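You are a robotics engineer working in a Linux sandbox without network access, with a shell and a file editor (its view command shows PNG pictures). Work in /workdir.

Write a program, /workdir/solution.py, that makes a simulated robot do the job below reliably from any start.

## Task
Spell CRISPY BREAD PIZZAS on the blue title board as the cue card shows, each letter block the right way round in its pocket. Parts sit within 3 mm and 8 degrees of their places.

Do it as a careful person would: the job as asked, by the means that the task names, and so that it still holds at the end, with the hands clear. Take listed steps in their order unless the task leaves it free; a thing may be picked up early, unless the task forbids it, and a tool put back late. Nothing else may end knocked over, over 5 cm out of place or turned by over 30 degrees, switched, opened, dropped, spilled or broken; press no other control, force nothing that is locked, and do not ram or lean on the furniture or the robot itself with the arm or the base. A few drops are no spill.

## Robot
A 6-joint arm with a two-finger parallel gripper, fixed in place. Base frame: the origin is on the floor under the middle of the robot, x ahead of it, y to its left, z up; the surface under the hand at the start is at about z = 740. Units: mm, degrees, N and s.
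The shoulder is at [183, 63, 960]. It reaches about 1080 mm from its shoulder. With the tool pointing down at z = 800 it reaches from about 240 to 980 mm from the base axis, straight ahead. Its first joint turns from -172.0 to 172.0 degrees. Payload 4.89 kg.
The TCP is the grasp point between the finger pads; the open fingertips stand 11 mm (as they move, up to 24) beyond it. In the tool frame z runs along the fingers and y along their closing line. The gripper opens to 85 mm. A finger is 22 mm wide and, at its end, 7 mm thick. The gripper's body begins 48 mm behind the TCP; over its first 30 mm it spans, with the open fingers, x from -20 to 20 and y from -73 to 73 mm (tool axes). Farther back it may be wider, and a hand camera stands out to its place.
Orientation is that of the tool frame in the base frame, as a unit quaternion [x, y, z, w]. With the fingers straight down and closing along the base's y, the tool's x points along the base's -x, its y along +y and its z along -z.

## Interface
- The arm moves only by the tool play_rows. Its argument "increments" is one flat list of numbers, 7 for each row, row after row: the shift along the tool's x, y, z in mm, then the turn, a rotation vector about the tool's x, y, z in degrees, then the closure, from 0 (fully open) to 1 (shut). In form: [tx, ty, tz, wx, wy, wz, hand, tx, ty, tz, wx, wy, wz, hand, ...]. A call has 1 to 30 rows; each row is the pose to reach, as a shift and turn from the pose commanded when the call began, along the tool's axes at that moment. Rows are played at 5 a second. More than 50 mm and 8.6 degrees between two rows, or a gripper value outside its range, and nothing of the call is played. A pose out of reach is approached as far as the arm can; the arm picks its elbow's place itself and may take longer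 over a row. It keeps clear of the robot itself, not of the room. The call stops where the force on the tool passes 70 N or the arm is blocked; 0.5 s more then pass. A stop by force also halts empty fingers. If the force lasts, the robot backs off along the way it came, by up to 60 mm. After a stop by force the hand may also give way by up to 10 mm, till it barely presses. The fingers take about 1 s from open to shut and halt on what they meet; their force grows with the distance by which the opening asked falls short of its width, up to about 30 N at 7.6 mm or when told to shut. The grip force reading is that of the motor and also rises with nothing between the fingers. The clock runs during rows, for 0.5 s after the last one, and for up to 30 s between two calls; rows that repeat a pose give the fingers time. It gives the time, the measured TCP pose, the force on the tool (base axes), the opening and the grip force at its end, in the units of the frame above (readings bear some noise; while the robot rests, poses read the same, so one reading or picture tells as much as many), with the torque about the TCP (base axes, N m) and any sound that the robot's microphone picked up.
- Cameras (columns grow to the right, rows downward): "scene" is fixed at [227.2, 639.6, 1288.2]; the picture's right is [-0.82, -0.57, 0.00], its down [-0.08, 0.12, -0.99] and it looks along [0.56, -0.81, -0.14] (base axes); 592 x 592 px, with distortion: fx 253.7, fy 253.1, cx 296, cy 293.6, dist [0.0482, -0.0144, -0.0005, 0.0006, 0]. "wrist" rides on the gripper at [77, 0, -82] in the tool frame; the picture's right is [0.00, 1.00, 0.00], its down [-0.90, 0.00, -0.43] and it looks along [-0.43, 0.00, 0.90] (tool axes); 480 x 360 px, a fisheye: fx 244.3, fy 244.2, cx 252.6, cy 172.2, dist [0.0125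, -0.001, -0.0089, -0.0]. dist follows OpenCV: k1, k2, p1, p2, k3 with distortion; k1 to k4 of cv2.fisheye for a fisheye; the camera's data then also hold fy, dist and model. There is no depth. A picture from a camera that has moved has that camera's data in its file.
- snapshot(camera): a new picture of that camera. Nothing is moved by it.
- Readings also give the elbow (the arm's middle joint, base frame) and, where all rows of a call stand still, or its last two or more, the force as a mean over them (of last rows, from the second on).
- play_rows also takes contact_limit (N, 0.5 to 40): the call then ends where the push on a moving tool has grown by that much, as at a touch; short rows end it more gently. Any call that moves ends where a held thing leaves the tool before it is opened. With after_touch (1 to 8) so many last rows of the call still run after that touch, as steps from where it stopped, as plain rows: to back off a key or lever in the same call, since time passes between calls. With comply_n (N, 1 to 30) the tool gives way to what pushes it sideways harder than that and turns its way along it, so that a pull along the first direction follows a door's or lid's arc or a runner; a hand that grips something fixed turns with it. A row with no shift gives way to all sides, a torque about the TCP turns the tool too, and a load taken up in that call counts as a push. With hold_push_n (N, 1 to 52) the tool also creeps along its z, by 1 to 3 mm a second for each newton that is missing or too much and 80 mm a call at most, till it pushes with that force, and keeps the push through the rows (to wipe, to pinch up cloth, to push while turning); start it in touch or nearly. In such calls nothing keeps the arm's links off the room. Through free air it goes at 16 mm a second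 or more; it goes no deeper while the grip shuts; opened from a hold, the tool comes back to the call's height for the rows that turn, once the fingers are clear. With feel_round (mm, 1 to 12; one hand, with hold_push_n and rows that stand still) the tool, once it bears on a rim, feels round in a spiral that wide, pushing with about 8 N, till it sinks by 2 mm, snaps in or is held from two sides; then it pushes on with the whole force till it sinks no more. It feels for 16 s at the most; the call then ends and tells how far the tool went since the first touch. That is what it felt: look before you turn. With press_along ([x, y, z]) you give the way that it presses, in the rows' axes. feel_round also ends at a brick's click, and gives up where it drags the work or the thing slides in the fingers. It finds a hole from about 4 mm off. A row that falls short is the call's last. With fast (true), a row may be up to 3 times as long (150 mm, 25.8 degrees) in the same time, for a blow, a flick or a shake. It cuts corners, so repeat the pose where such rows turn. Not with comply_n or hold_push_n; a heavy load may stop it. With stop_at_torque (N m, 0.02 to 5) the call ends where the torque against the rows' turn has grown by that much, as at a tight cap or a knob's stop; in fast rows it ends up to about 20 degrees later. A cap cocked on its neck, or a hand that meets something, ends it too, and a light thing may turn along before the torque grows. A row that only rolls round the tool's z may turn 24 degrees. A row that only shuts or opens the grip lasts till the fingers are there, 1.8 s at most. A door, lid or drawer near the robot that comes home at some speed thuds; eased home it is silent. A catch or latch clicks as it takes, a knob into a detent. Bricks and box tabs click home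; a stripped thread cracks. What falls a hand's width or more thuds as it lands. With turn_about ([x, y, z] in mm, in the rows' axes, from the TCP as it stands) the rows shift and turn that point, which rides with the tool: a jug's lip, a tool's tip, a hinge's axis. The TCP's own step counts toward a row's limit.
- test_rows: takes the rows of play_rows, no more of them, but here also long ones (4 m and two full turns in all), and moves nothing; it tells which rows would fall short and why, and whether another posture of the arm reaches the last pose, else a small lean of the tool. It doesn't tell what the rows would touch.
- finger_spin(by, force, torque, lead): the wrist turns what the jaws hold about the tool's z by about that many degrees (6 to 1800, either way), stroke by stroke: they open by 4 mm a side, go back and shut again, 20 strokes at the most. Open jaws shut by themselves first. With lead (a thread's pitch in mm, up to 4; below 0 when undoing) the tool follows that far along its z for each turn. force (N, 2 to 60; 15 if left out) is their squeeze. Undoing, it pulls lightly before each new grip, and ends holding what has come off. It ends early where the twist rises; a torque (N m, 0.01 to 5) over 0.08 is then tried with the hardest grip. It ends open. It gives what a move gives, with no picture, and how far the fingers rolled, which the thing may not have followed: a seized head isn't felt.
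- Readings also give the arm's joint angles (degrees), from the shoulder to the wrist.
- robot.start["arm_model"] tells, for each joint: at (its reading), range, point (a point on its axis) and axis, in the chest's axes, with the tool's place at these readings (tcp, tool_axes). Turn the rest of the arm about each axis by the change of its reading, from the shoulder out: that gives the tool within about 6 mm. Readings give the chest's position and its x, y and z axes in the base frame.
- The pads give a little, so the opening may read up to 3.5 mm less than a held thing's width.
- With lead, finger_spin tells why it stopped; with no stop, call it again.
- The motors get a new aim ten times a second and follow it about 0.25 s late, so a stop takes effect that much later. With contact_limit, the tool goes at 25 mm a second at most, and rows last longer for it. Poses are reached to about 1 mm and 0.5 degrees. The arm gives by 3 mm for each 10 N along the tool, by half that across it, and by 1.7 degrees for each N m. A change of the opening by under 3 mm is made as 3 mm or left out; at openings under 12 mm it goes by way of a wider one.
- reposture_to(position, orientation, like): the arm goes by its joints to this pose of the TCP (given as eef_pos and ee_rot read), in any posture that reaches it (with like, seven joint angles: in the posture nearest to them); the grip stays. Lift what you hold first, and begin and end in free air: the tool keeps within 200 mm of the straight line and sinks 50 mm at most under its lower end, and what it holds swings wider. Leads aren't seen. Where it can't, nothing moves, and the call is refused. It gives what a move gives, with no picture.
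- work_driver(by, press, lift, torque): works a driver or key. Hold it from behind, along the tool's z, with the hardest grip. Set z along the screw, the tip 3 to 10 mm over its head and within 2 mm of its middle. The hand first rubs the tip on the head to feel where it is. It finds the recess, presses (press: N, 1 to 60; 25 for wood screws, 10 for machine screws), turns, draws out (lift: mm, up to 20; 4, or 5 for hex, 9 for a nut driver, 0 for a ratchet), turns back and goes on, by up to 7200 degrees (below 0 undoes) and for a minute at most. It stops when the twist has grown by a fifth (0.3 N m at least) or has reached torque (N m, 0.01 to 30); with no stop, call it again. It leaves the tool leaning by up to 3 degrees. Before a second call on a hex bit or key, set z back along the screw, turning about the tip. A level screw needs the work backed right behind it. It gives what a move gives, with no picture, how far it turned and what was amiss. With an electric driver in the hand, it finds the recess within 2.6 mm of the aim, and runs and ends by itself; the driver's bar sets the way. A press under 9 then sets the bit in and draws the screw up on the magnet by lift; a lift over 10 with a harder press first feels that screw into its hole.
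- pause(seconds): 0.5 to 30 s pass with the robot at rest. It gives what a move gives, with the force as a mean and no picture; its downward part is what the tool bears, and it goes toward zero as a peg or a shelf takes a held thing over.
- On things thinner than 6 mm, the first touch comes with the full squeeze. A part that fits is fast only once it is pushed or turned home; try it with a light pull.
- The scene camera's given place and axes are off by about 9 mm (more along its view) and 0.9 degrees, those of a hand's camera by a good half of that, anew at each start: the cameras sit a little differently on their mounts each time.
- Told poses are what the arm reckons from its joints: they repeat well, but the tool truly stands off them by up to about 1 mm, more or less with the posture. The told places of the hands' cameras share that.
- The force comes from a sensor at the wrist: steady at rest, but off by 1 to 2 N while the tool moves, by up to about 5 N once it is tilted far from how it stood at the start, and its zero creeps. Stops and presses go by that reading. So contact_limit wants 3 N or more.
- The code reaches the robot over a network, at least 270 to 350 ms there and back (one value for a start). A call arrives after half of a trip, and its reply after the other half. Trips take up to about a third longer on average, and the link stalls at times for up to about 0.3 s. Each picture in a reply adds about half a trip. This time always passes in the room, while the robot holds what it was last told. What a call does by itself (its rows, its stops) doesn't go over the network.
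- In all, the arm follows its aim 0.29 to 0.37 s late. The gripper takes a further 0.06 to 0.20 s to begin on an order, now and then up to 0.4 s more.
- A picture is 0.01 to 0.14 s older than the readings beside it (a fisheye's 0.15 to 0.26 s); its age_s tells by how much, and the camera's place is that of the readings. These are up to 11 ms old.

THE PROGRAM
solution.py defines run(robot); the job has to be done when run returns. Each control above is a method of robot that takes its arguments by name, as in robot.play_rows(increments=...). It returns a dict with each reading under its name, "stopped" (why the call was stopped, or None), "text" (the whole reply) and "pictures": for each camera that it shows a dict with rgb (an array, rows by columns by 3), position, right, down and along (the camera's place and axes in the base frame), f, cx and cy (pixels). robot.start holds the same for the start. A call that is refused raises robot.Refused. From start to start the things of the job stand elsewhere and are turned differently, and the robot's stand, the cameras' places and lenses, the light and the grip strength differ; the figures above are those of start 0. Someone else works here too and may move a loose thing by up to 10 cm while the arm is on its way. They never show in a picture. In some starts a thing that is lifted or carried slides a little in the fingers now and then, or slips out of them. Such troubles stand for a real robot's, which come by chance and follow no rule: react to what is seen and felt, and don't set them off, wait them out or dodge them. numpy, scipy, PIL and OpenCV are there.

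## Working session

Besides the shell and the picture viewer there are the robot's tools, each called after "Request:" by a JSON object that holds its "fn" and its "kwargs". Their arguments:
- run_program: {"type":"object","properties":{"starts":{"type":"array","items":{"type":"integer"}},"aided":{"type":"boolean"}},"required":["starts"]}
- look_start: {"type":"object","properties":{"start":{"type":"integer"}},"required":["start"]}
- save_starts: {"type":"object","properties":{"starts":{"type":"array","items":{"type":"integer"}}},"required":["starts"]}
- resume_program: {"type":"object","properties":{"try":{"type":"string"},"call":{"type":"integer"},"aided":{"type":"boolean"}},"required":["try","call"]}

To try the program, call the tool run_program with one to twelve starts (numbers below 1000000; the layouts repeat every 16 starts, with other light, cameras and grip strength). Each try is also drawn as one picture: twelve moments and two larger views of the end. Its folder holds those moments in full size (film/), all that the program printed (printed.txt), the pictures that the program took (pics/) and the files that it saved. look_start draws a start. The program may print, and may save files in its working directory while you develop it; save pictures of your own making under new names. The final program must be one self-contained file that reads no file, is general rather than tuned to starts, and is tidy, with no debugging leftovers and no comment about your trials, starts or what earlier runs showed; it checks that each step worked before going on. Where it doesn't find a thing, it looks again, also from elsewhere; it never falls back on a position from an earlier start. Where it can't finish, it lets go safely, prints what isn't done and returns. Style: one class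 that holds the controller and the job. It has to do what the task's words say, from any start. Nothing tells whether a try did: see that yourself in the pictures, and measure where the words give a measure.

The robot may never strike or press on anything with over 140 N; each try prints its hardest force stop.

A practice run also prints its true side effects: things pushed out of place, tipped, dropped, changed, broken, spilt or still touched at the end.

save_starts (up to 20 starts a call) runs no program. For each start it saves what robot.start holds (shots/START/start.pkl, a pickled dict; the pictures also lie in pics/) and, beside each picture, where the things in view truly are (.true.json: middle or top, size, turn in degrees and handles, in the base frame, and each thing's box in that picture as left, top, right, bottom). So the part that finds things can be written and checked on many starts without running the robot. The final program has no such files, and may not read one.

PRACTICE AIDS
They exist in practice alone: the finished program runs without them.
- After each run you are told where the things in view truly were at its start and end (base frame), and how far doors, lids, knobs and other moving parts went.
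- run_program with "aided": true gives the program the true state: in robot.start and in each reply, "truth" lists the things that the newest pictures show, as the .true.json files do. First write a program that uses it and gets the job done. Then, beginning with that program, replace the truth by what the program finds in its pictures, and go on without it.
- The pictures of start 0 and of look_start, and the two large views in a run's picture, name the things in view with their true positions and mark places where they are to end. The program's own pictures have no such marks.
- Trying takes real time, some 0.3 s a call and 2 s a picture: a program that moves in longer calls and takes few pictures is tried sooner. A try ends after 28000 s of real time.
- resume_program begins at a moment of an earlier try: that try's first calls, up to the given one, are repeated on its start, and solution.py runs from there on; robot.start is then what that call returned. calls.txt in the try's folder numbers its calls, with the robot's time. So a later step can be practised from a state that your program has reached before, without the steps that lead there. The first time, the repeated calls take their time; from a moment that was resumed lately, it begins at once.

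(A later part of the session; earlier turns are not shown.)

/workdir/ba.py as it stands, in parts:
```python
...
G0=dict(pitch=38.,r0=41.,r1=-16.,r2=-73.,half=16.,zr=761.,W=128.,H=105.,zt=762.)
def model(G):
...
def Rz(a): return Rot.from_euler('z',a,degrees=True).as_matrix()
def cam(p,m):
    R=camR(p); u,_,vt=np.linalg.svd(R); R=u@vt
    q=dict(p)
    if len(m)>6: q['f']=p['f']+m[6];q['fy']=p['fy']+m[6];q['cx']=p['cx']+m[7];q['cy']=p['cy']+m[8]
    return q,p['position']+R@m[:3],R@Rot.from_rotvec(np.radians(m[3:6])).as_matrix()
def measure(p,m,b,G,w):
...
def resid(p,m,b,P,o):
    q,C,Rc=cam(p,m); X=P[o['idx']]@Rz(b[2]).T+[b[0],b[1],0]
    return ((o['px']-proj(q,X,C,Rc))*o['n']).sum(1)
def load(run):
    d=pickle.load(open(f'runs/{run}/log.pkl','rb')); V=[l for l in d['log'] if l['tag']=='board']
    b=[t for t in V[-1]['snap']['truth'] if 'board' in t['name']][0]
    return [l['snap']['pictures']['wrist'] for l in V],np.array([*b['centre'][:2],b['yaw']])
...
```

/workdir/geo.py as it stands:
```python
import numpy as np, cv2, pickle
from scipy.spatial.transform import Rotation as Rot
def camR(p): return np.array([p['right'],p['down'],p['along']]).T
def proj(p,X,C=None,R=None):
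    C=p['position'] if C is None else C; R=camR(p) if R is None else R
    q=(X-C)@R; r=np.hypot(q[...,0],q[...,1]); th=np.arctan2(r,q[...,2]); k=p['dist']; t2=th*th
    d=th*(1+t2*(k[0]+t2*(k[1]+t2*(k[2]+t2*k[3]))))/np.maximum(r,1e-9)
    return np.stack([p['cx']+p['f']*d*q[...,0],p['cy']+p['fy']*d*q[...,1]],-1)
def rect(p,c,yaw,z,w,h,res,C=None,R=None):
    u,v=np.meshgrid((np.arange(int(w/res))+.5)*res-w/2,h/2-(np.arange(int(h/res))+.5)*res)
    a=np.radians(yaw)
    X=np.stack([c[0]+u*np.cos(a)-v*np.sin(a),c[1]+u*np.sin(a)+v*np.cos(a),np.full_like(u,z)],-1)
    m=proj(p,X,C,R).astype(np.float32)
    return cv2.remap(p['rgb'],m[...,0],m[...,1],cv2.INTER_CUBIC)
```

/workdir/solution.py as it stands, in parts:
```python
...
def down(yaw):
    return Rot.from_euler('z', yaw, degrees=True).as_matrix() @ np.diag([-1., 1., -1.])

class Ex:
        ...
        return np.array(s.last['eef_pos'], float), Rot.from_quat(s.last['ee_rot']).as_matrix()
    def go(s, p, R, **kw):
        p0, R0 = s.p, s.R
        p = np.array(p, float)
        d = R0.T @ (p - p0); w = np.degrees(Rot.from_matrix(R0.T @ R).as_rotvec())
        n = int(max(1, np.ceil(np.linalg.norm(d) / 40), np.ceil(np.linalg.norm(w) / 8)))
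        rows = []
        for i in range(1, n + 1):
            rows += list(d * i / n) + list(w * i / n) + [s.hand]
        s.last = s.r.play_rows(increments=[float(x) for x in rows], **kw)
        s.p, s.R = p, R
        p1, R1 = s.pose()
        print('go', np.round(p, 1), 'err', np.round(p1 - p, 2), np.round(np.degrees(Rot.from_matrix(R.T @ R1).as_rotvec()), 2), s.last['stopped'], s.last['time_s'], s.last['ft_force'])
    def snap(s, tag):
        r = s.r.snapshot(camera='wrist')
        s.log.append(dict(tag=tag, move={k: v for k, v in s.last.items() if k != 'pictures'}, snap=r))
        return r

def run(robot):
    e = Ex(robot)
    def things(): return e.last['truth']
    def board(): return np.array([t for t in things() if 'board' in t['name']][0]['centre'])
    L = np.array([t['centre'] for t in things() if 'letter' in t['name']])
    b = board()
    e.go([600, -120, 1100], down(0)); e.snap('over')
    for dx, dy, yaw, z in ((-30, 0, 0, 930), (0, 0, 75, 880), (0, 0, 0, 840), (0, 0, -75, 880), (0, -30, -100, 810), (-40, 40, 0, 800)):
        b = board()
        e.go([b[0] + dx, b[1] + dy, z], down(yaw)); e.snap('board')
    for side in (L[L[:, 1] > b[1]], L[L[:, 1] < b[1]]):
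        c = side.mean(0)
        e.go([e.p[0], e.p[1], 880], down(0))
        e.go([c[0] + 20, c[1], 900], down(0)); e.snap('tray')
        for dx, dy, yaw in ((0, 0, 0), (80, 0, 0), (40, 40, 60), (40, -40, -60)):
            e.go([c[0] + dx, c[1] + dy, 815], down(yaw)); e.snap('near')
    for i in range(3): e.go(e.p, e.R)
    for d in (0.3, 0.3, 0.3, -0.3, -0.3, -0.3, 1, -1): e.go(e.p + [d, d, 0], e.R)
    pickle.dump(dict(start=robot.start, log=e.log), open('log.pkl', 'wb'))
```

View /workdir/m.png

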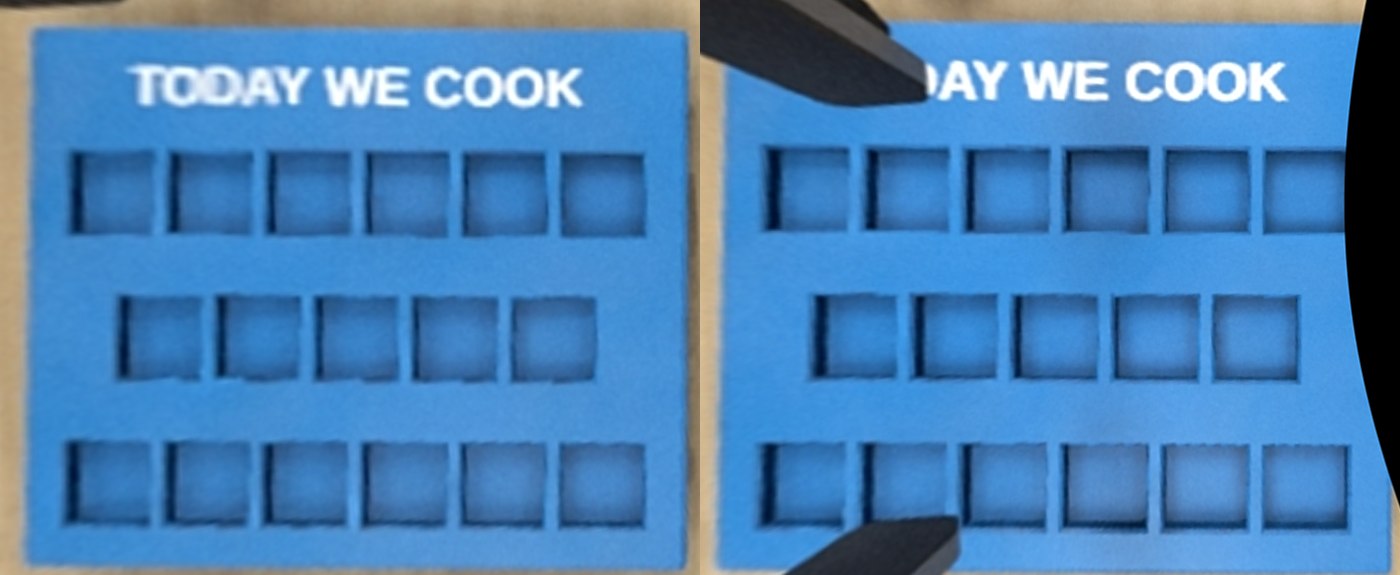

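```bash
cd /workdir; sed -i 's/^G0=.*/G0=dict(pitch=38.,r0=40.,r1=-16.,r2=-72.,half=16.1,zr=761.2,W=127.6,H=104.6,zt=762.)/' ba.py; cat > ba2.py <<'E'
from ba import *
for run in ('004_start1','004_start3','004_start12','004_start7'):
    pics,b0=load(run); G=dict(G0); m=np.zeros(9); b=b0.copy(); P=model(G)[0]
    for w in (6,6,5,4,3,2.5,2,2):
        O=[measure(p,m,b,G,w) for p in pics]
        def f(x):
            return np.concatenate([resid(p,x[:9],x[9:12],P,o) for p,o in zip(pics,O)]+[x[:3]/20,x[3:6]/2,x[6:9]*.1])
        s=least_squares(f,np.r_[m,b],loss='cauchy',f_scale=max(.3,w/3-.5),max_nfev=30); m=s.x[:9];b=s.x[9:12]
    print(run,'m',m,'b-true',b-b0)
    print('   ',[(len(o['idx']),round(float(np.median(abs(resid(p,m,b,P,o)))),2)) for p,o in zip(pics,O)])
    pickle.dump((m,b,G),open(f'cal_{run}.pkl','wb'))
    rr=[];
    for p,o in zip(pics,O):
        q,C,Rc=cam(p,m)
        def f(x):
            X=P[o['idx']]@Rz(b[2]+x[3]).T+[b[0]+x[0],b[1]+x[1],x[2]]
            return ((o['px']-proj(q,X,C,Rc))*o['n']).sum(1)
        s=least_squares(f,np.zeros(4),loss='cauchy',f_scale=.3); print('      view',s.x,round(float(np.median(abs(s.fun))),2))
        rr.append(np.c_[o['slope'],o['K'],s.fun])
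    rr=np.vstack(rr)
    for k in (0,1): print('   bias by slope',k,[(a,round(float(np.median(rr[(rr[:,1]==k)&(rr[:,0]>a)&(rr[:,0]<a+.25),2])),2)) for a in np.arange(-1.25,.7,.25).tolist() if ((rr[:,1]==k)&(rr[:,0]>a)&(rr[:,0]<a+.25)).sum()>10])
im=[]
for run in ('004_start1','004_start3','004_start12'):
    d=pickle.load(open(f'runs/{run}/log.pkl','rb')); im.append(d['log'][0]['snap']['pictures']['wrist']['rgb'])
s=pickle.load(open('shots/1/start.pkl','rb'))['pictures']['scene']['rgb'][60:300,60:430]
s2=pickle.load(open('shots/5/start.pkl','rb'))['pictures']['scene']['rgb'][60:300,30:240]
s3=pickle.load(open('shots/2/start.pkl','rb'))['pictures']['scene']['rgb'][160:400,130:370]
lo=np.hstack([s,s2,s3]); lo=cv2.resize(lo,(1440,int(240*1440/lo.shape[1])),interpolation=cv2.INTER_CUBIC)
cv2.imwrite('m.png',np.vstack([np.hstack(im),lo])[:,:,::-1])
E
python3 ba2.py
```

```text
004_start1 m [-4.25 -0.22 -4.65  0.62  0.07  0.09 -1.08 -0.62 -1.1 ] b-true [ 0.05 -0.16 -0.33]
    [(445, 0.3), (459, 0.28), (471, 0.29), (459, 0.27), (371, 0.33), (323, 0.24)]
      view [-0.08 -0.14  0.39 -0.05] 0.31
      view [ 0.09 -0.05 -0.17 -0.1 ] 0.26
      view [-0.06  0.12  0.31  0.04] 0.23
      view [-0.03  0.05 -0.07  0.05] 0.24
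      view [-0.01 -0.3  -0.24 -0.  ] 0.23
      view [-0.02  0.02  0.01 -0.01] 0.25
   bias by slope 0 [(-1.25, 0.19), (-1.0, 0.08), (-0.75, 0.05), (-0.5, 0.11), (-0.25, 0.59), (0.0, 0.31), (0.25, -0.1), (0.5, -0.47)]
   bias by slope 1 [(-1.25, -0.04), (-1.0, -0.15), (-0.75, -0.09), (-0.5, -0.16), (-0.25, 0.14)]
004_start3 m [-1.66  2.89 10.9   0.15 -0.43 -0.29 -1.79  0.34 -0.39] b-true [ 0.31 -0.12 -0.22]
    [(469, 0.34), (470, 0.29), (400, 0.35), (475, 0.24), (372, 0.34), (336, 0.27)]
      view [-0.01  0.13  0.33 -0.06] 0.32
      view [ 0.18 -0.12  0.07  0.02] 0.27
      view [ 0.26  0.27 -0.41 -0.03] 0.24
      view [ 0.03  0.07 -0.11  0.05] 0.23
      view [-0.1  -0.11  0.09  0.07] 0.32
      view [-0.09 -0.08 -0.   -0.06] 0.25
   bias by slope 0 [(-1.25, 0.25), (-1.0, 0.1), (-0.75, 0.04), (-0.5, 0.0), (-0.25, 0.46), (0.0, 0.2), (0.25, -0.08), (0.5, -0.46)]
   bias by slope 1 [(-1.25, -0.07), (-1.0, -0.16), (-0.75, -0.1), (-0.5, -0.27), (-0.25, 0.81)]
004_start12 m [-0.86  3.88  4.61  0.09  0.31 -0.44 -1.26 -0.34 -2.03] b-true [ 0.02 -0.82  0.45]
    [(428, 0.4), (409, 0.32), (451, 0.33), (439, 0.32), (350, 0.31), (301, 0.3)]
      view [-0.39 -0.34  0.76 -0.07] 0.33
      view [-0.09 -0.14  0.16 -0.06] 0.29
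      view [0.12 0.04 0.02 0.01] 0.32
      view [ 0.03  0.06 -0.32  0.01] 0.26
      view [-0.02 -0.13 -0.12  0.05] 0.27
      view [-0.05 -0.    0.21  0.01] 0.3
   bias by slope 0 [(-1.25, 0.2), (-1.0, 0.13), (-0.75, 0.1), (-0.5, 0.11), (-0.25, 0.6), (0.0, 0.22), (0.25, -0.01), (0.5, -0.43)]
   bias by slope 1 [(-1.25, -0.08), (-1.0, -0.16), (-0.75, -0.17), (-0.5, -0.29), (-0.25, -0.14)]
004_start7 m [-2.84 -1.22 -1.49  0.63 -0.1  -0.72 -1.75 -0.66 -0.32] b-true [-1.09  0.4   0.64]
    [(448, 0.28), (463, 0.31), (474, 0.29), (456, 0.33), (369, 0.24), (284, 0.2)]
      view [0.03 0.04 0.15 0.03] 0.26
      view [ 0.04 -0.12  0.11 -0.04] 0.31
      view [-0.06  0.1   0.02 -0.02] 0.25
      view [-0.12 -0.04 -0.22  0.01] 0.31
      view [ 0.01 -0.1  -0.08  0.03] 0.24
      view [ 0.02 -0.08  0.04  0.01] 0.19
   bias by slope 0 [(-1.25, 0.37), (-1.0, 0.05), (-0.75, 0.01), (-0.5, 0.18), (-0.25, 0.57), (0.0, 0.25), (0.25, -0.12), (0.5, -0.45)]
   bias by slope 1 [(-1.25, -0.04), (-1.0, -0.15), (-0.75, -0.13), (-0.5, -0.26), (-0.25, 0.11)]
```

View /workdir/m.png

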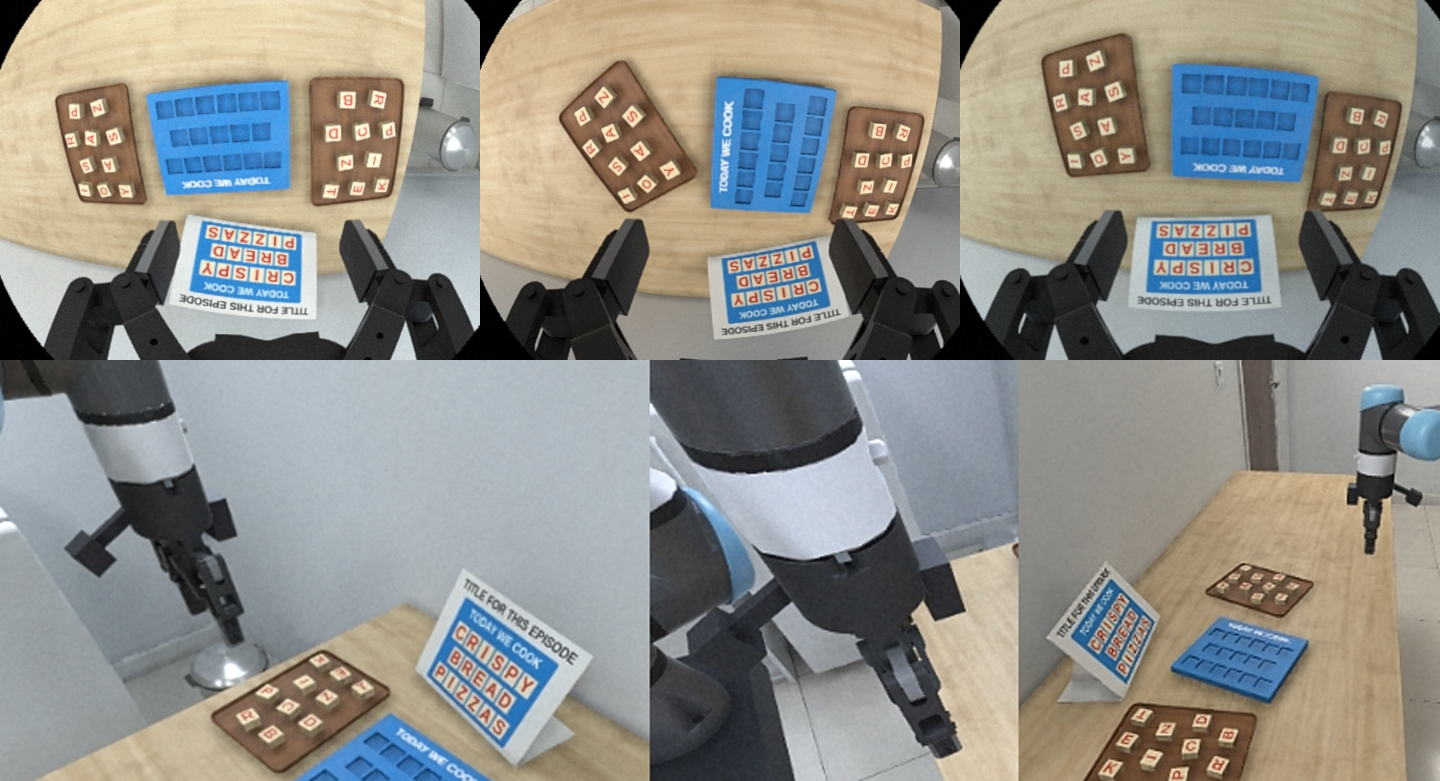

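```bash
cd /workdir; cat > card.py <<'E'
from ba import *
def ray(p,px,R):
    x=(px[...,0]-p['cx'])/p['f'];y=(px[...,1]-p['cy'])/p['fy'];d=np.hypot(x,y);th=d.copy();k=p['dist']
    for _ in range(6):
        t2=th*th; th=d/(1+t2*(k[0]+t2*(k[1]+t2*(k[2]+t2*k[3]))))
    s=np.sin(th)/np.maximum(d,1e-9)
    return np.stack([x*s,y*s,np.cos(th)],-1)@R.T
def frame(x,lean):
    a=np.radians(x[2]);f=np.array([np.cos(a),np.sin(a),0]);u=np.array([f[1],-f[0],0]);l=np.radians(lean)
    v=f*np.sin(l)+np.array([0,0,np.cos(l)]);return np.array([x[0],x[1],740]),u,v,np.cross(u,v)
if __name__=='__main__':
  out=[]
  for run in ('004_start1','004_start3','004_start12','004_start7'):
    m,b,G=pickle.load(open(f'cal_{run}.pkl','rb')); d=pickle.load(open(f'runs/{run}/log.pkl','rb')); V=[]
    for l in d['log'][:2]:
        q,C,R=cam(l['snap']['pictures']['wrist'],m); im=q['rgb'].astype(float)
        bl=((im[...,2]-im[...,0])/(im[...,2]+im[...,0]+20)>.2).astype(np.uint8)
        n,lab,st,ce=cv2.connectedComponentsWithStats(bl)
        cand=[i for i in range(1,n) if st[i,4]>300 and ce[i,1]>215]
        i=max(cand,key=lambda i:st[i,4]); c=max(cv2.findContours((lab==i).astype(np.uint8),cv2.RETR_EXTERNAL,cv2.CHAIN_APPROX_NONE)[0],key=len)[:,0].astype(float)
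        V.append((q,C,R,ray(q,c,R)))
    def f(x):
        o,u,v,n=frame(x,x[3]);r=[]
        for q,C,R,D in V:
            X=C+D*(((o-C)@n)/(D@n))[:,None]-o; a=X@u;bb=X@v
            r.append(np.maximum(abs(a)-x[4],np.maximum(x[5]-bb,bb-x[6])))
        return np.concatenate(r)
    s=least_squares(f,[b[0]+170,b[1],0,20,80,10,150],loss='soft_l1');s=least_squares(f,s.x,loss='cauchy'); print(run,s.x,np.median(abs(s.fun)),'rel board',s.x[:2]-b[:2])
    o,u,v,n=frame(s.x,s.x[3]);q,C,R,_=V[0]
    A,B=np.meshgrid(np.arange(-150,150.),np.arange(230,-20,-1.));mm=proj(q,o+A[...,None]*u+B[...,None]*v,C,R).astype(np.float32)
    out.append(cv2.remap(q['rgb'],mm[...,0],mm[...,1],cv2.INTER_CUBIC))
  cv2.imwrite('m.png',np.hstack(out)[:,:,::-1])
E
python3 card.py
cat > learn.py <<'E'
from card import *
def sample(q,C,R,X,im):
    m=proj(q,X,C,R).astype(np.float32); sh=m.shape[:-1]; m=m.reshape(-1,sh[-1],2)
    return cv2.remap(im,m[...,0],m[...,1],cv2.INTER_CUBIC).reshape(*sh,-1),m.reshape(*sh,2)
P=[];N=[]
for d in ((1,0),(-1,0),(0,1),(0,-1)):
    d=np.array(d,float);t=np.array([-d[1],d[0]])
    for s in np.linspace(-11,11,8): P.append([*(d*15+t*s),0]);N.append([*d,0])
P=np.array(P);N=np.array(N)
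allp=[]
for run in ('004_start1','004_start3','004_start12','004_start7'):
    m,b,G=pickle.load(open(f'cal_{run}.pkl','rb')); d=pickle.load(open(f'runs/{run}/log.pkl','rb'))
    T=[t for t in d['start']['truth'] if 'letter' in t['name']]
    for l in d['log']:
        if l['tag']!='near': continue
        q,C,R=cam(l['snap']['pictures']['wrist'],m); im=q['rgb'].astype(np.float32)
        red=((im[...,0]-im[...,1])/(im[...,0]+im[...,1]+20)>.36).astype(np.uint8)
        n,lab,st,ce=cv2.connectedComponentsWithStats(red)
        for i in range(1,n):
            if st[i,4]<40: continue
            D=ray(q,ce[i],R); X=C+D*(762-C[2])/D[2]
            if np.linalg.norm(X-C)>185: continue
            g=np.arange(-30,30,.5)+.25;A,B=np.meshgrid(g,g);pa,_=sample(q,C,R,X+np.stack([A,B,0*A],-1),im)
            mk=((pa[...,0]>0.8*np.percentile(pa[40:80,40:80,0],90))|((pa[...,0]-pa[...,1])/(pa[...,0]+pa[...,1]+20)>.3)).astype(np.uint8)
            mk=cv2.morphologyEx(mk,cv2.MORPH_CLOSE,np.ones((5,5),np.uint8)); _,lb=cv2.connectedComponents(mk)
            (cx,cy),(w,h),a=cv2.minAreaRect(np.argwhere(lb==lb[60,60])[:,::-1].astype(np.float32))
            if not(55<w<66 and 55<h<66): continue
            x=np.array([X[0]+cx*.5-29.75,X[1]+cy*.5-29.75,a,15.])
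            for w in (2.5,1.5,1.5):
                Rb=Rz(x[2]);Xw=(P+N*(x[3]-15))@Rb.T+[x[0],x[1],762];Nw=N@Rb.T;Tw=np.cross([0,0,1],Nw);t=np.arange(-w,w+.01,.1)
                col,px=sample(q,C,R,Xw[:,None,None]+Nw[:,None,None]*t[None,:,None,None]+Tw[:,None,None]*np.array([-1,0,1.])[None,None,:,None],im)
                gr=-np.gradient(cv2.GaussianBlur(col.mean(2)[...,1],(5,1),1),axis=1); off=t[gr.argmax(1)];M=Xw+Nw*off[:,None]
                s=least_squares(lambda x:((M-[x[0],x[1],762])@Rz(x[2])*N).sum(1)-x[3],x,loss='cauchy',f_scale=.2);x=s.x
            if np.abs(s.fun).max()>.8 or px[...,1].min()<1: continue
            tt=[t for t in T if np.hypot(*(np.array(t['centre'][:2])-x[:2]))<8]; name='?'
            if tt: name=tt[0]['name'][7].upper(); x[2]+=90*np.round((tt[0]['yaw']-x[2])/90)
            g=np.arange(-15,15,.125)+.0625;A,B=np.meshgrid(g,-g);pa,_=sample(q,C,R,np.stack([A,B,0*A],-1)@Rz(x[2]).T+[x[0],x[1],762],im)
            allp.append(dict(name=name,x=x,patch=pa,dist=np.linalg.norm(X-C),err=np.r_[x[:2]-tt[0]['centre'][:2],x[2]-tt[0]['yaw']] if tt else None,run=run))
pickle.dump(allp,open('patches.pkl','wb'))
E=np.array([a['err'] for a in allp if a['err'] is not None]);print(len(allp),E.mean(0),E.std(0),np.mean([a['x'][3] for a in allp]),np.std([a['x'][3] for a in allp]))
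o=[]
for k in 'CRISPYBEADZ':
    L=[a['patch'] for a in allp if a['name']==k];print(k,len(L),end='; ');o.append(cv2.resize(np.mean(L,0),(108,108),interpolation=cv2.INTER_AREA))
U=[cv2.resize(a['patch'],(36,36),interpolation=cv2.INTER_AREA) for a in allp if a['name']=='?'][:66];print(len(U));U+=[U[0]*0]*(66-len(U))
im=np.vstack([np.hstack(o),np.hstack(U[:33]),np.hstack(U[33:])]);c=cv2.imread('m.png')[:,:1188]
cv2.imwrite('m.png',np.vstack([c,np.clip(im,0,255).astype(np.uint8)[:,:,::-1]]))
E
python3 learn.py
```

```text
004_start1 [ 849.31 -121.39  -10.39   31.27  112.98   19.06  174.11] 0.6373491353510232 rel board [190.26  61.77]
004_start3 [927.1  -43.64  12.86  29.54 113.39  16.95 120.24] 1.7386988267852246 rel board [240.79  13.48]
004_start12 [ 842.42 -138.68    1.91   30.89  113.59   17.29  104.46] 1.223883403255602 rel board [201.4  -74.85]
004_start7 [ 843.44 -121.71   -1.08   32.54  115.21   10.46  146.88] 4.177164534302159 rel board [150.53  49.88]
172 [-0.   -0.09  0.06] [0.6  0.68 0.42] 15.032389386977293 0.08239529349879957
C 12; R 15; I 19; S 8; P 18; Y 4; B 8; E 10; A 12; D 10; Z 17; 39
```

View /workdir/m.png

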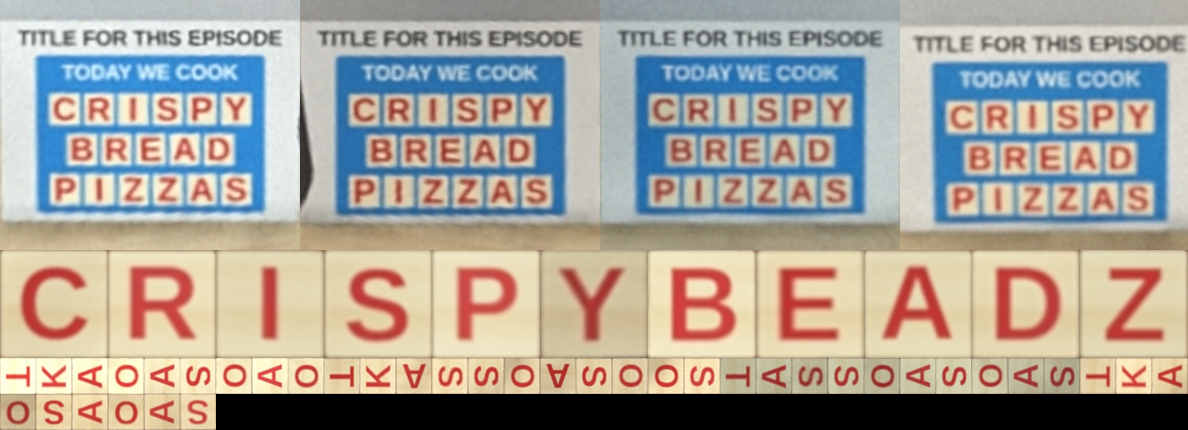

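```bash
cd /workdir; cat > trace.py <<'E'
import pickle,numpy as np,cv2
A=pickle.load(open('patches.pkl','rb'))
def ink(p):
    r=p[...,1]/np.maximum(p[...,0],1)
    g=p[...,1]; c=g[24:-24,24:-24]; hi=np.percentile(c,80); lo=np.percentile(c,4)
    k=np.clip((hi-g)/(hi-lo),0,1); k[:20]=0;k[-20:]=0;k[:,:20]=0;k[:,-20:]=0; return k
for a in A: a['ink']=ink(a['patch'])
U=[a for a in A if a['name']=='?']
T={k:np.mean([a['ink'] for a in A if a['name']==k],0) for k in 'CRISPYBEADZ'}
T['T']=np.rot90(U[0]['ink'],1);T['K']=np.rot90(U[1]['ink'],1);T['O']=U[33]['ink']
def ncc(a,b): a=a-a.mean();b=b-b.mean();return (a*b).sum()/np.sqrt((a*a).sum()*(b*b).sum())
for a in U:
    s,k,r=max((ncc(np.rot90(a['ink'],r),T[k]),k,r) for k in T for r in range(4)); a['name']=k;a['ink']=np.rot90(a['ink'],r);a['u']=1
out={}
for k in T:
    L=[a for a in A if a['name']==k]; w=np.array([(140/a['dist'])**6 for a in L]); T[k]=np.tensordot(w,np.array([a['ink'] for a in L]),1)/w.sum()
    ys,xs=np.where(T[k]>.5); print(k,len(L),'x',xs.min()/8-15,(xs.max()+1)/8-15,'y',15-(ys.max()+1)/8,15-ys.min()/8,'self180 %.3f'%ncc(T[k],T[k][::-1,::-1]))
    if k in 'ISZ':
        print('   margin',np.round([ncc(a['ink'],T[k])-ncc(a['ink'][::-1,::-1],T[k]) for a in L],3))
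pickle.dump(T,open('glyphs.pkl','wb'))
cv2.imwrite('m.png',(255-255*np.vstack([np.hstack([cv2.resize(T[k],(160,160)) for k in r]) for r in ('CRISPYB','EADZTKO')])).astype(np.uint8))
E
python3 trace.py
```

```text
C 12 x -9.0 9.0 y -9.75 10.125 self180 0.670
R 15 x -8.75 9.0 y -9.625 10.25 self180 0.582
I 19 x -2.25 1.75 y -9.625 10.25 self180 0.963
   margin [ 0.046  0.063  0.031 -0.059  0.051  0.065  0.057 -0.054 -0.054  0.055
  0.045  0.061  0.045 -0.045  0.044  0.061  0.032 -0.041 -0.02 ]
S 19 x -8.25 7.75 y -10.25 9.625 self180 0.906
   margin [ 0.055  0.11   0.071  0.011  0.165  0.133  0.057  0.125  0.114  0.03
  0.161  0.142  0.116  0.016  0.131 -0.007  0.123  0.031  0.101]
P 18 x -7.875 8.5 y -9.875 10.0 self180 0.455
Y 4 x -9.125 7.875 y -10.25 9.875 self180 0.258
B 8 x -8.375 9.25 y -10.0 9.875 self180 0.877
E 10 x -8.375 7.75 y -9.875 9.875 self180 0.642
A 23 x -9.5 9.125 y -9.75 10.125 self180 0.314
D 10 x -8.25 9.375 y -9.875 10.0 self180 0.817
Z 17 x -7.875 8.0 y -10.0 9.75 self180 0.965
   margin [0.031 0.041 0.037 0.032 0.024 0.036 0.041 0.014 0.031 0.031 0.038 0.033
 0.033 0.032 0.039 0.038 0.03 ]
T 4 x -8.0 8.875 y -10.0 9.875 self180 0.591
K 3 x -8.5 9.125 y -9.875 10.0 self180 0.211
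O 10 x -9.25 9.375 y -10.0 8.875 self180 0.860
```

View /workdir/m.png

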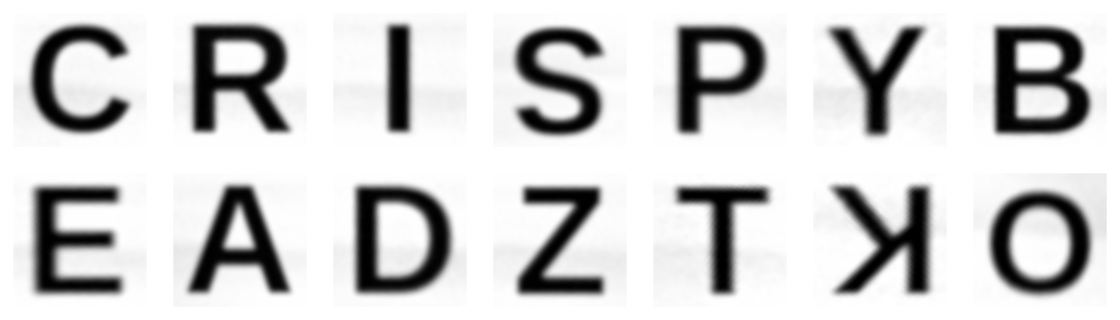

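```bash
cd /workdir; sed -i "s/run=run))/run=run,slope=((C-[x[0],x[1],762])@Rz(x[2]))[:2]\/(C[2]-762)))/" learn.py; python3 learn.py >/dev/null; cat > trace2.py <<'E'
exec(open('trace.py').read().split("T['T']=")[0])
np.set_printoptions(precision=2,suppress=True,linewidth=170)
T['T']=np.rot90(U[0]['ink'],1);T['K']=np.rot90(U[1]['ink'],3);T['O']=np.rot90(U[33]['ink'])
def ncc(a,b): a=a-a.mean();b=b-b.mean();return (a*b).sum()/np.sqrt((a*a).sum()*(b*b).sum())
for a in U:
    s,k,r=max((ncc(np.rot90(a['ink'],r),T[k]),k,r) for k in T for r in range(4)); a['name']=k;a['ink']=np.rot90(a['ink'],r);a['patch']=np.rot90(a['patch'],r);a['u']=1
    for _ in range(r): a['slope']=np.array([-a['slope'][1],a['slope'][0]])
g=np.arange(-15,15,.125)+.0625
for a in A:
    k=np.clip((a['ink']-.25)*2,0,1); a['c']=np.array([(k.sum(0)*g).sum(),-(k.sum(1)*g).sum()])/k.sum()
K=list(T);M=[];y=[]
for a in A:
    for j in range(2):
        r=np.zeros(2*len(K)+1);r[2*K.index(a['name'])+j]=1;r[-1]=a['slope'][j];M.append(r);y.append(a['c'][j])
M=np.array(M);y=np.array(y);x=np.linalg.lstsq(M,y,rcond=None)[0];print('k',x[-1],'res',np.std(M@x-y))
e=y-M[:,:-1]@x[:-1]
print([(round(s,2),round(float(np.mean(e[(M[:,-1]>s)&(M[:,-1]<s+.2)])),2)) for s in np.arange(-.8,.8,.2).tolist()])
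for k in K:
    L=[a for a in A if a['name']==k]; c=x[2*K.index(k):][:2]; w=np.array([(140/a['dist'])**4 for a in L])
    S=[cv2.warpAffine(np.ascontiguousarray(a['ink']),np.float32([[1,0,8*(c[0]-a['c'][0])],[0,1,-8*(c[1]-a['c'][1])]]),(240,240)) for a in L]
    T[k]=np.tensordot(w,np.array(S),1)/w.sum(); ys,xs=np.where(T[k]>.5)
    print(k,'cx %.2f cy %.2f w %.1f h %.1f'%((xs.min()+xs.max()+1)/16-15,15-(ys.min()+ys.max()+1)/16,(np.ptp(xs)+1)/8,(np.ptp(ys)+1)/8),end=' | ')
pickle.dump(T,open('glyphs.pkl','wb'))
print()
def grain(a):
    p=a['patch'].astype(float); b=np.log(p[...,2]/p[...,0]+1e-3); m=cv2.dilate((a['ink']>.3).astype(np.uint8),np.ones((21,21),np.uint8))==0; m[:,:12]=0;m[:,-12:]=0
    pr=(b*m).sum(1)/np.maximum(m.sum(1),1); pr=pr[16:-16].reshape(-1,8).mean(1); t=np.arange(len(pr)); return pr-np.polyval(np.polyfit(t,pr,1),t)
for run in sorted({a['run'] for a in A}): print(run,100*np.mean([grain(a) for a in A if a['run']==run and a['name']=='I'],0))
gm=np.mean([grain(a) for a in A if a['name'] in 'IZSP'],0); print(100*gm)
for k in 'ISZP': print(k,np.array([ncc(grain(a),gm-gm[::-1]) for a in A if a['name']==k]))
E
python3 trace2.py
```

```text
k -0.7303362448276088 res 0.08807246261015599
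[(-0.8, 0.49), (-0.6, 0.32), (-0.4, 0.2), (-0.2, 0.12), (-0.0, -0.13), (0.2, -0.18), (0.4, -0.35), (0.6, -0.52)]
C cx 0.00 cy 0.19 w 18.0 h 19.9 | R cx 0.25 cy 0.06 w 17.8 h 19.9 | I cx -0.12 cy 0.19 w 4.0 h 19.9 | S cx -0.06 cy -0.06 w 15.9 h 19.9 | P cx 0.38 cy 0.06 w 16.2 h 19.9 | Y cx -0.12 cy 0.12 w 17.0 h 20.0 | B cx 0.19 cy 0.06 w 17.6 h 19.9 | E cx 0.19 cy 0.06 w 16.1 h 19.9 | A cx -0.19 cy 0.06 w 18.6 h 19.9 | D cx 0.19 cy 0.00 w 17.6 h 19.8 | Z cx -0.12 cy 0.12 w 15.8 h 19.8 | T cx -0.12 cy 0.00 w 16.8 h 19.8 | K cx 0.25 cy 0.25 w 17.5 h 19.8 | O cx 0.12 cy 0.19 w 19.0 h 18.6 | 
004_start1 [ 2.67  1.47 -0.28 -1.29 -0.91  0.07  1.01  1.52  1.53  1.41  1.43  1.55  1.06 -1.   -3.54 -4.93 -4.88 -4.35 -3.45 -2.27 -0.96  0.45  2.23  3.64  4.01  3.8 ]
004_start12 [ 2.07  1.21 -0.11 -0.87 -0.64  0.13  0.88  1.29  1.27  1.06  1.14  1.08  0.49 -1.07 -2.79 -3.82 -4.08 -3.58 -2.8  -1.94 -0.77  0.49  1.96  2.93  3.23  3.25]
004_start3 [ 2.22  1.44 -0.02 -1.07 -0.79 -0.08  0.8   1.3   1.22  1.15  1.14  1.21  0.9  -0.64 -2.89 -4.25 -4.27 -3.68 -3.02 -2.09 -1.03  0.47  1.98  3.06  3.49  3.46]
004_start7 [ 2.15  1.23 -0.07 -1.02 -0.71  0.03  0.79  1.36  1.37  1.24  1.22  1.15  0.74 -0.66 -2.89 -4.33 -4.17 -3.77 -3.14 -1.89 -0.84  0.44  1.87  3.05  3.51  3.36]
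[ 2.54  1.84  0.54 -0.59 -0.72 -0.31  0.35  0.68  0.57  0.45  0.41  0.52  0.46 -0.49 -2.2  -3.4  -3.59 -3.24 -2.59 -1.71 -0.85  0.21  1.48  2.72  3.39  3.54]
I [0.81 0.82 0.79 0.73 0.77 0.79 0.8  0.76 0.77 0.79 0.82 0.78 0.78 0.74 0.8  0.82 0.77 0.76 0.79]
S [ 0.84 -0.8   0.72  0.78 -0.77 -0.79  0.76 -0.81 -0.82  0.82 -0.76 -0.8  -0.8   0.76 -0.78  0.75 -0.81  0.74 -0.83]
Z [0.75 0.73 0.76 0.73 0.73 0.76 0.74 0.78 0.77 0.76 0.75 0.79 0.75 0.77 0.74 0.74 0.72]
P [0.75 0.76 0.79 0.78 0.77 0.76 0.75 0.76 0.72 0.78 0.75 0.76 0.74 0.66 0.77 0.74 0.72 0.77]Traceback (most recent call last):
  File "/workdir/learn.py", line 46, in <module>
    cv2.imwrite('m.png',np.vstack([c,np.clip(im,0,255).astype(np.uint8)[:,:,::-1]]))
                        ~~~~~~~~~^^^^^^^^^^^^^^^^^^^^^^^^^^^^^^^^^^^^^^^^^^^^^^^^^^
    return _nx.concatenate(arrs, 0, dtype=dtype, casting=casting)
           ~~~~~~~~~~~~~~~^^^^^^^^^^^^^^^^^^^^^^^^^^^^^^^^^^^^^^^
ValueError: all the input array dimensions except for the concatenation axis must match exactly, but along dimension 1, the array at index 0 has size 1120 and the array at index 1 has size 1188
```

```bash
cd /workdir; python3 - <<'E'
s=open('solution.py').read().split('def run(robot)')[0]
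s=s.replace("def go(s, p, R, **kw):","def go(s, p, R, step=40, hold=1, **kw):").replace("np.linalg.norm(d) / 40","np.linalg.norm(d) / step")
s=s.replace("        s.last = s.r.play_rows","        rows += rows[-7:] * hold\n        s.last = s.r.play_rows")
s=s.replace("print('go',","LOG('go',").replace("s.last['ft_force'])","s.last['ft_force'], s.last['finger_gap'], s.last['grip_force'])\n        if s.last['stopped']: LOG(s.last['text'][:400].replace('\\n', ' | ')); s.p = p1")
s+='''
def LOG(*a): print(*a, file=open('log.txt', 'a'))
def run(robot):
    e = Ex(robot)
    T = robot.start['truth']
    b = [t for t in T if 'board' in t['name']][0]; a = np.radians(b['yaw'] - 0.33); c = np.array(b['centre'][:2]) + [0.05, -0.16]
    def on(u, v): return c + [u * np.cos(a) - v * np.sin(a), u * np.sin(a) + v * np.cos(a)]
    h = on(0, 80)
    for gap, step in ((30, 1.), (44, 1.), (30, 2.5)):
        e.hand = 1 - gap / 85.2
        e.go([*h, 795], down(4), hold=4)
        e.go([*h, 770], down(4), step=step, hold=0, contact_limit=4)
        e.go(e.p, e.R); e.go(e.p + [0, 0, 1], e.R); e.go(e.p + [0, 0, 1], e.R); e.go(e.p + [0, 0, 1], e.R)
        e.go([*h, 800], down(4))
    for name, u in (('d', 76), ('b', -76)):
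        t = [t for t in T if t['name'] == 'letter %s block' % name][0]
        x = t['centre'][:2]; e.hand = 1 - 44 / 85.2
        R = down(t['yaw'] + 180)
        e.go([*x, 815], R); e.snap('pre')
        e.go([*x, 776], R, step=5, contact_limit=5)
        e.hand = 1 - 18 / 85.2
        e.go(e.p, R, hold=0); e.snap('held0')
        e.go([*x, 816], R, step=15); e.snap('held1')
        R = down(np.degrees(a) + 180); q = on(u, -16)
        e.go([*q, 816], R, step=25); e.snap('hover')
        e.go([*q, 798], R, step=5, contact_limit=4)
        e.go([*q, 778], R, step=1, contact_limit=4); e.snap('seat')
        e.hand = 1 - 38 / 85.2
        e.go(e.p, R, hold=0)
        e.go([*q, 816], R, step=15); e.snap('post')
    LOG([t for t in e.last['truth'] if t['name'][7] in 'db'])
    pickle.dump(dict(start=robot.start, log=e.log), open('log.pkl', 'wb'))
'''
open('solution.py','w').write(s)
E
```

```text
(no output)
```

Request:
{"fn": "run_program", "kwargs": {"starts": [1], "aided": true}}

```text
start 1: the program ran to its end; ended at 84 s after 51 calls; force stops 0; side effects: none; picture: runs/005_start1/film.png
truly, at the start (base frame, mm): blue title board middle [659.0, -183.0, 751.0], turned -86.0 degrees; letter c block middle [632.0, 86.0, 753.0], turned -164.0 degrees; letter r block middle [642.0, -521.0, 753.0], turned -175.0 degrees; letter i block middle [691.0, 124.0, 753.0], turned -92.0 degrees; letter s block middle [640.0, -401.0, 753.0], turned -169.0 degrees; letter p block middle [579.0, -494.0, 753.0], turned -97.0 degrees; letter y block middle [764.0, -400.0, 753.0], turned 179.0 degrees; letter b block middle [574.0, 48.0, 753.0], turned -87.0 degrees; letter r block middle [568.0, 112.0, 753.0], turned -5.0 degrees; letter e block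 middle [756.0, 98.0, 753.0], turned 177.0 degrees; letter a block middle [703.0, -428.0, 753.0], turned -85.0 degrees; letter d block middle [638.0, 27.0, 753.0], turned -83.0 degrees; letter p block middle [627.0, 146.0, 753.0], turned -73.0 degrees; letter i block middle [766.0, -520.0, 753.0], turned -6.0 degrees; letter z block middle [579.0, -430.0, 753.0], turned -169.0 degrees; letter z block middle [697.0, 60.0, 753.0], turned 10.0 degrees
truly, at the end (base frame, mm): blue title board middle [659.0, -183.0, 751.0], turned -86.0 degrees; letter c block middle [632.0, 86.0, 753.0], turned -164.0 degrees; letter r block middle [642.0, -521.0, 753.0], turned -175.0 degrees; letter i block middle [691.0, 124.0, 753.0], turned -92.0 degrees; letter s block middle [640.0, -401.0, 753.0], turned -169.0 degrees; letter p block middle [579.0, -494.0, 753.0], turned -97.0 degrees; letter y block middle [764.0, -400.0, 753.0], turned 179.0 degrees; letter b block middle [638.0, -108.0, 765.0], turned -86.0 degrees; letter r block middle [568.0, 112.0, 753.0], turned -5.0 degrees; letter e block middle [756.0, 98.0, 753.0], turned 177.0 degrees; letter a block middle [703.0, -428.0, 753.0], turned -85.0 degrees; letter d block middle [643.0, -183.0, 765.0], turned -87.0 degrees; letter i block middle [766.0, -520.0, 753.0], turned -6.0 degrees; letter z block middle [579.0, -430.0, 753.0], turned -169.0 degrees; letter a block middle [641.0, -461.0, 753.0], turned 168.0 degrees; letter s block middle [703.0, -492.0, 753.0], turned -77.0 degrees
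```

```bash
cd /workdir; cut -c1-260 runs/005_start1/log.txt | sed 's/  */ /g' | grep -v '^time_s' | head -70; python3 - <<'E'
import pickle, cv2, numpy as np
d=pickle.load(open('runs/005_start1/log.pkl','rb'))
im=[l['snap']['pictures']['wrist']['rgb'] for l in d['log']]
cv2.imwrite('m.png',np.vstack([np.hstack([im[i] for i in r]) for r in ((1,3,4),(9,10,11))])[:,:,::-1])
E
```

```text
go [ 738.9 -178. 795. ] err [-0.99 -0.46 0. ] [-0.11 -0. 0.22] None 3.4 [-0.4, 0.4, 0.5] 30.4 0.2
go [ 738.9 -178. 770. ] err [-0.99 -0.36 15.5 ] [-0.12 0.11 0.22] stopped in row 13: the force on the tool changed by as much as was asked; the commanded pose now lies on the row's line, as far along as the tool got 6.8 [0.1, -0.8, 1.0] 30.4 0.2
go [ 737.9 -178.4 785.5] err [ 0.1 -0.1 0. ] [-0.11 -0. 0.22] None 8.2 [-0.1, -1.0, 0.6] 30.4 0.1
go [ 737.9 -178.4 786.5] err [ 0.4 -0.1 0.1] [-0.11 -0. 0.22] None 9.5 [-0.4, -0.1, 0.5] 30.4 0.1
go [ 737.9 -178.4 787.5] err [ 0.2 -0.4 0. ] [-0.11 -0. 0.22] None 10.8 [-0.8, -0.4, 0.7] 30.4 0.2
go [ 737.9 -178.4 788.5] err [ 0.2 -0.1 0. ] [-0.11 -0. 0.22] None 12.1 [0.0, -0.2, 0.5] 30.4 0.1
go [ 738.9 -178. 800. ] err [0.21 0.24 0. ] [-0.11 -0. 0.22] None 13.5 [-0.2, -0.2, 0.0] 30.4 0.1
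go [ 738.9 -178. 795. ] err [ 0.01 0.24 -0.2 ] [-0.12 0.11 0.22] None 15.4 [0.1, 0.1, 0.2] 44.4 0.2
go [ 738.9 -178. 770. ] err [ 0.21 0.14 13.9 ] [-0.12 0.11 0.22] stopped in row 15: the force on the tool changed by as much as was asked; the commanded pose now lies on the row's line, as far along as the tool got 19.1 [-0.2, -0.3, 0.7] 44.4 0.0
go [ 739.1 -177.9 783.9] err [ 0.1 -0.1 0.1] [-0.11 -0. 0.22] None 20.4 [-0.4, -0.4, 0.6] 44.4 0.0
go [ 739.1 -177.9 784.9] err [ 0.3 -0.3 -0.2] [-0.11 -0. 0.22] None 21.8 [-0.2, -0.7, 0.6] 44.4 0.1
go [ 739.1 -177.9 785.9] err [ 0.3 -0.2 0.1] [-0.11 -0. 0.22] None 23.1 [-0.3, -0.2, 0.5] 44.4 0.2
go [ 739.1 -177.9 786.9] err [ 0. -0.3 0.2] [-0.11 -0. 0.22] None 24.4 [-0.3, -0.1, 0.2] 44.4 0.1
go [ 738.9 -178. 800. ] err [ 0.41 -0.06 0.1 ] [-0.11 -0. 0.22] None 25.7 [-0.5, -1.2, 0.0] 44.4 0.1
go [ 738.9 -178. 795. ] err [ 0.51 -0.06 -0.1 ] [-0.11 -0. 0.22] None 27.6 [-1.0, -0.5, 1.1] 30.4 0.0
go [ 738.9 -178. 770. ] err [ 0.41 -0.26 15.5 ] [-0.12 0.11 0.22] stopped in row 6: the force on the tool changed by as much as was asked; the commanded pose now lies on the row's line, as far along as the tool got 29.7 [-0.1, 0.8, 0.7] 30.4 0.2
go [ 739.3 -178.3 785.5] err [0.1 0. 0. ] [-0.11 -0. 0.22] None 31.1 [-0.2, 0.9, 0.7] 30.4 0.1
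go [ 739.3 -178.3 786.5] err [ 0.2 -0.2 -0.1] [-0.11 -0. 0.22] None 32.4 [-0.2, 0.6, 0.6] 30.4 0.0
go [ 739.3 -178.3 787.5] err [ 0.2 -0.1 0.1] [-0.11 -0. 0.22] None 33.7 [-0.2, 0.3, 0.5] 30.4 0.1
go [ 739.3 -178.3 788.5] err [ 0.2 -0.1 0.1] [-0.11 -0. 0.22] None 35.0 [-0.6, 0.2, 0.1] 30.4 0.1
go [ 738.9 -178. 800. ] err [-0.29 0.34 -0.3 ] [-0.12 0.11 0.22] None 36.4 [0.0, 0.4, -0.5] 30.4 0.1
go [638. 27. 815.] err [0. 0.8 0.1] [ 0.24 0.1 -0.22] None 39.9 [0.7, -1.3, 0.4] 44.4 0.1
go [638. 27. 776.] err [0.1 0.3 0.2] [ 0.24 0.1 -0.13] None 43.0 [-0.6, -0.1, 0.9] 44.4 0.1
go [638. 27. 776.] err [0.1 0.2 0.4] [ 0.24 0.1 -0.13] None 44.8 [-0.6, -0.3, 1.2] 29.9 37.8
go [638. 27. 816.] err [0.4 0.2 0. ] [ 0.24 0.1 -0.13] None 46.9 [-0.2, -0.5, 0.1] 29.9 38.0
go [ 647.9 -260. 816. ] err [-0.35 0.73 -0.2 ] [-0.07 -0.25 -0.14] stopped in row 13: the held thing left the tool; the commanded pose is now the measured one 50.5 [-0.4, -1.0, 0.1] 18.3 0.2
go [ 647.9 -260. 798. ] err [-0.15 0.33 0.1 ] [-0.16 -0.01 -0.14] None 52.9 [-0.6, -0.2, 1.0] 18.3 0.0
go [ 647.9 -260. 778. ] err [0.15 0.23 5.8 ] [-0.16 -0.01 -0.14] stopped in row 17: the force on the tool changed by as much as was asked; the commanded pose now lies on the row's line, as far along as the tool got 57.2 [0.3, -0.1, 0.6] 18.0 0.1
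go [ 648.1 -259.8 783.8] err [-0.2 -0.2 1. ] [-0.16 -0.01 -0.14] None 59.1 [-2.0, -0.1, 2.5] 38.0 0.1
go [ 647.9 -260. 816. ] err [-0.85 -0.17 -0.1 ] [-0.16 -0.01 -0.14] None 60.9 [-0.2, -0.2, -1.0] 38.0 0.1
go [574. 48. 815.] err [-0.9 -0.3 0.9] [ 0.09 -0.4 -0.32] None 64.0 [0.1, -1.3, -0.9] 44.1 0.0
go [574. 48. 776.] err [-1. -0.5 0.7] [ 0.09 -0.4 -0.32] None 67.2 [0.0, -0.2, 0.2] 44.1 0.1
go [574. 48. 776.] err [-1. -0.4 0.9] [ 0.09 -0.4 -0.32] None 68.9 [-0.1, -0.2, 0.7] 29.9 38.2
go [574. 48. 816.] err [-1.2 -0.5 1. ] [ 0.09 -0.4 -0.32] None 71.0 [-0.3, -0.7, -0.4] 29.9 38.0
go [ 638.2 -108.3 816. ] err [-1.22 -0.36 0.3 ] [-0.08 0.08 -0.14] None 74.0 [-1.0, -0.3, -0.1] 29.9 37.8
go [ 638.2 -108.3 798. ] err [-1.12 -0.06 0.4 ] [-0.08 0.08 -0.14] None 76.4 [0.1, -0.4, 0.8] 29.9 37.8
go [ 638.2 -108.3 778. ] err [-0.82 -0.16 10.9 ] [-0.08 0.08 -0.14] stopped in row 13: the force on the tool changed by as much as was asked; the commanded pose now lies on the row's line, as far along as the tool got 79.7 [-0.2, -0.6, 1.2] 29.9 38.4
go [ 637.4 -108.5 788.9] err [0. 0. 0.] [-0.08 0.08 -0.14] None 81.4 [-0.4, -0.5, 1.0] 38.0 0.0
go [ 638.2 -108.3 816. ] err [-0.02 -0.56 0.3 ] [-0.08 0.08 -0.14] None 82.9 [-0.7, -0.6, -0.2] 37.7 0.0
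[{'name': 'letter b block', 'centre': [638.0, -108.0, 765.0], 'size': [30.0, 30.0, 18.0], 'yaw': -86.0, 'tilt': 0, 'foot_top_z': [756.0, 774.0]}, {'name': 'letter d block', 'centre': [643.0, -183.0, 765.0], 'size': [30.0, 30.0, 18.0], 'yaw': -87.0, 'tilt': 0, 
```

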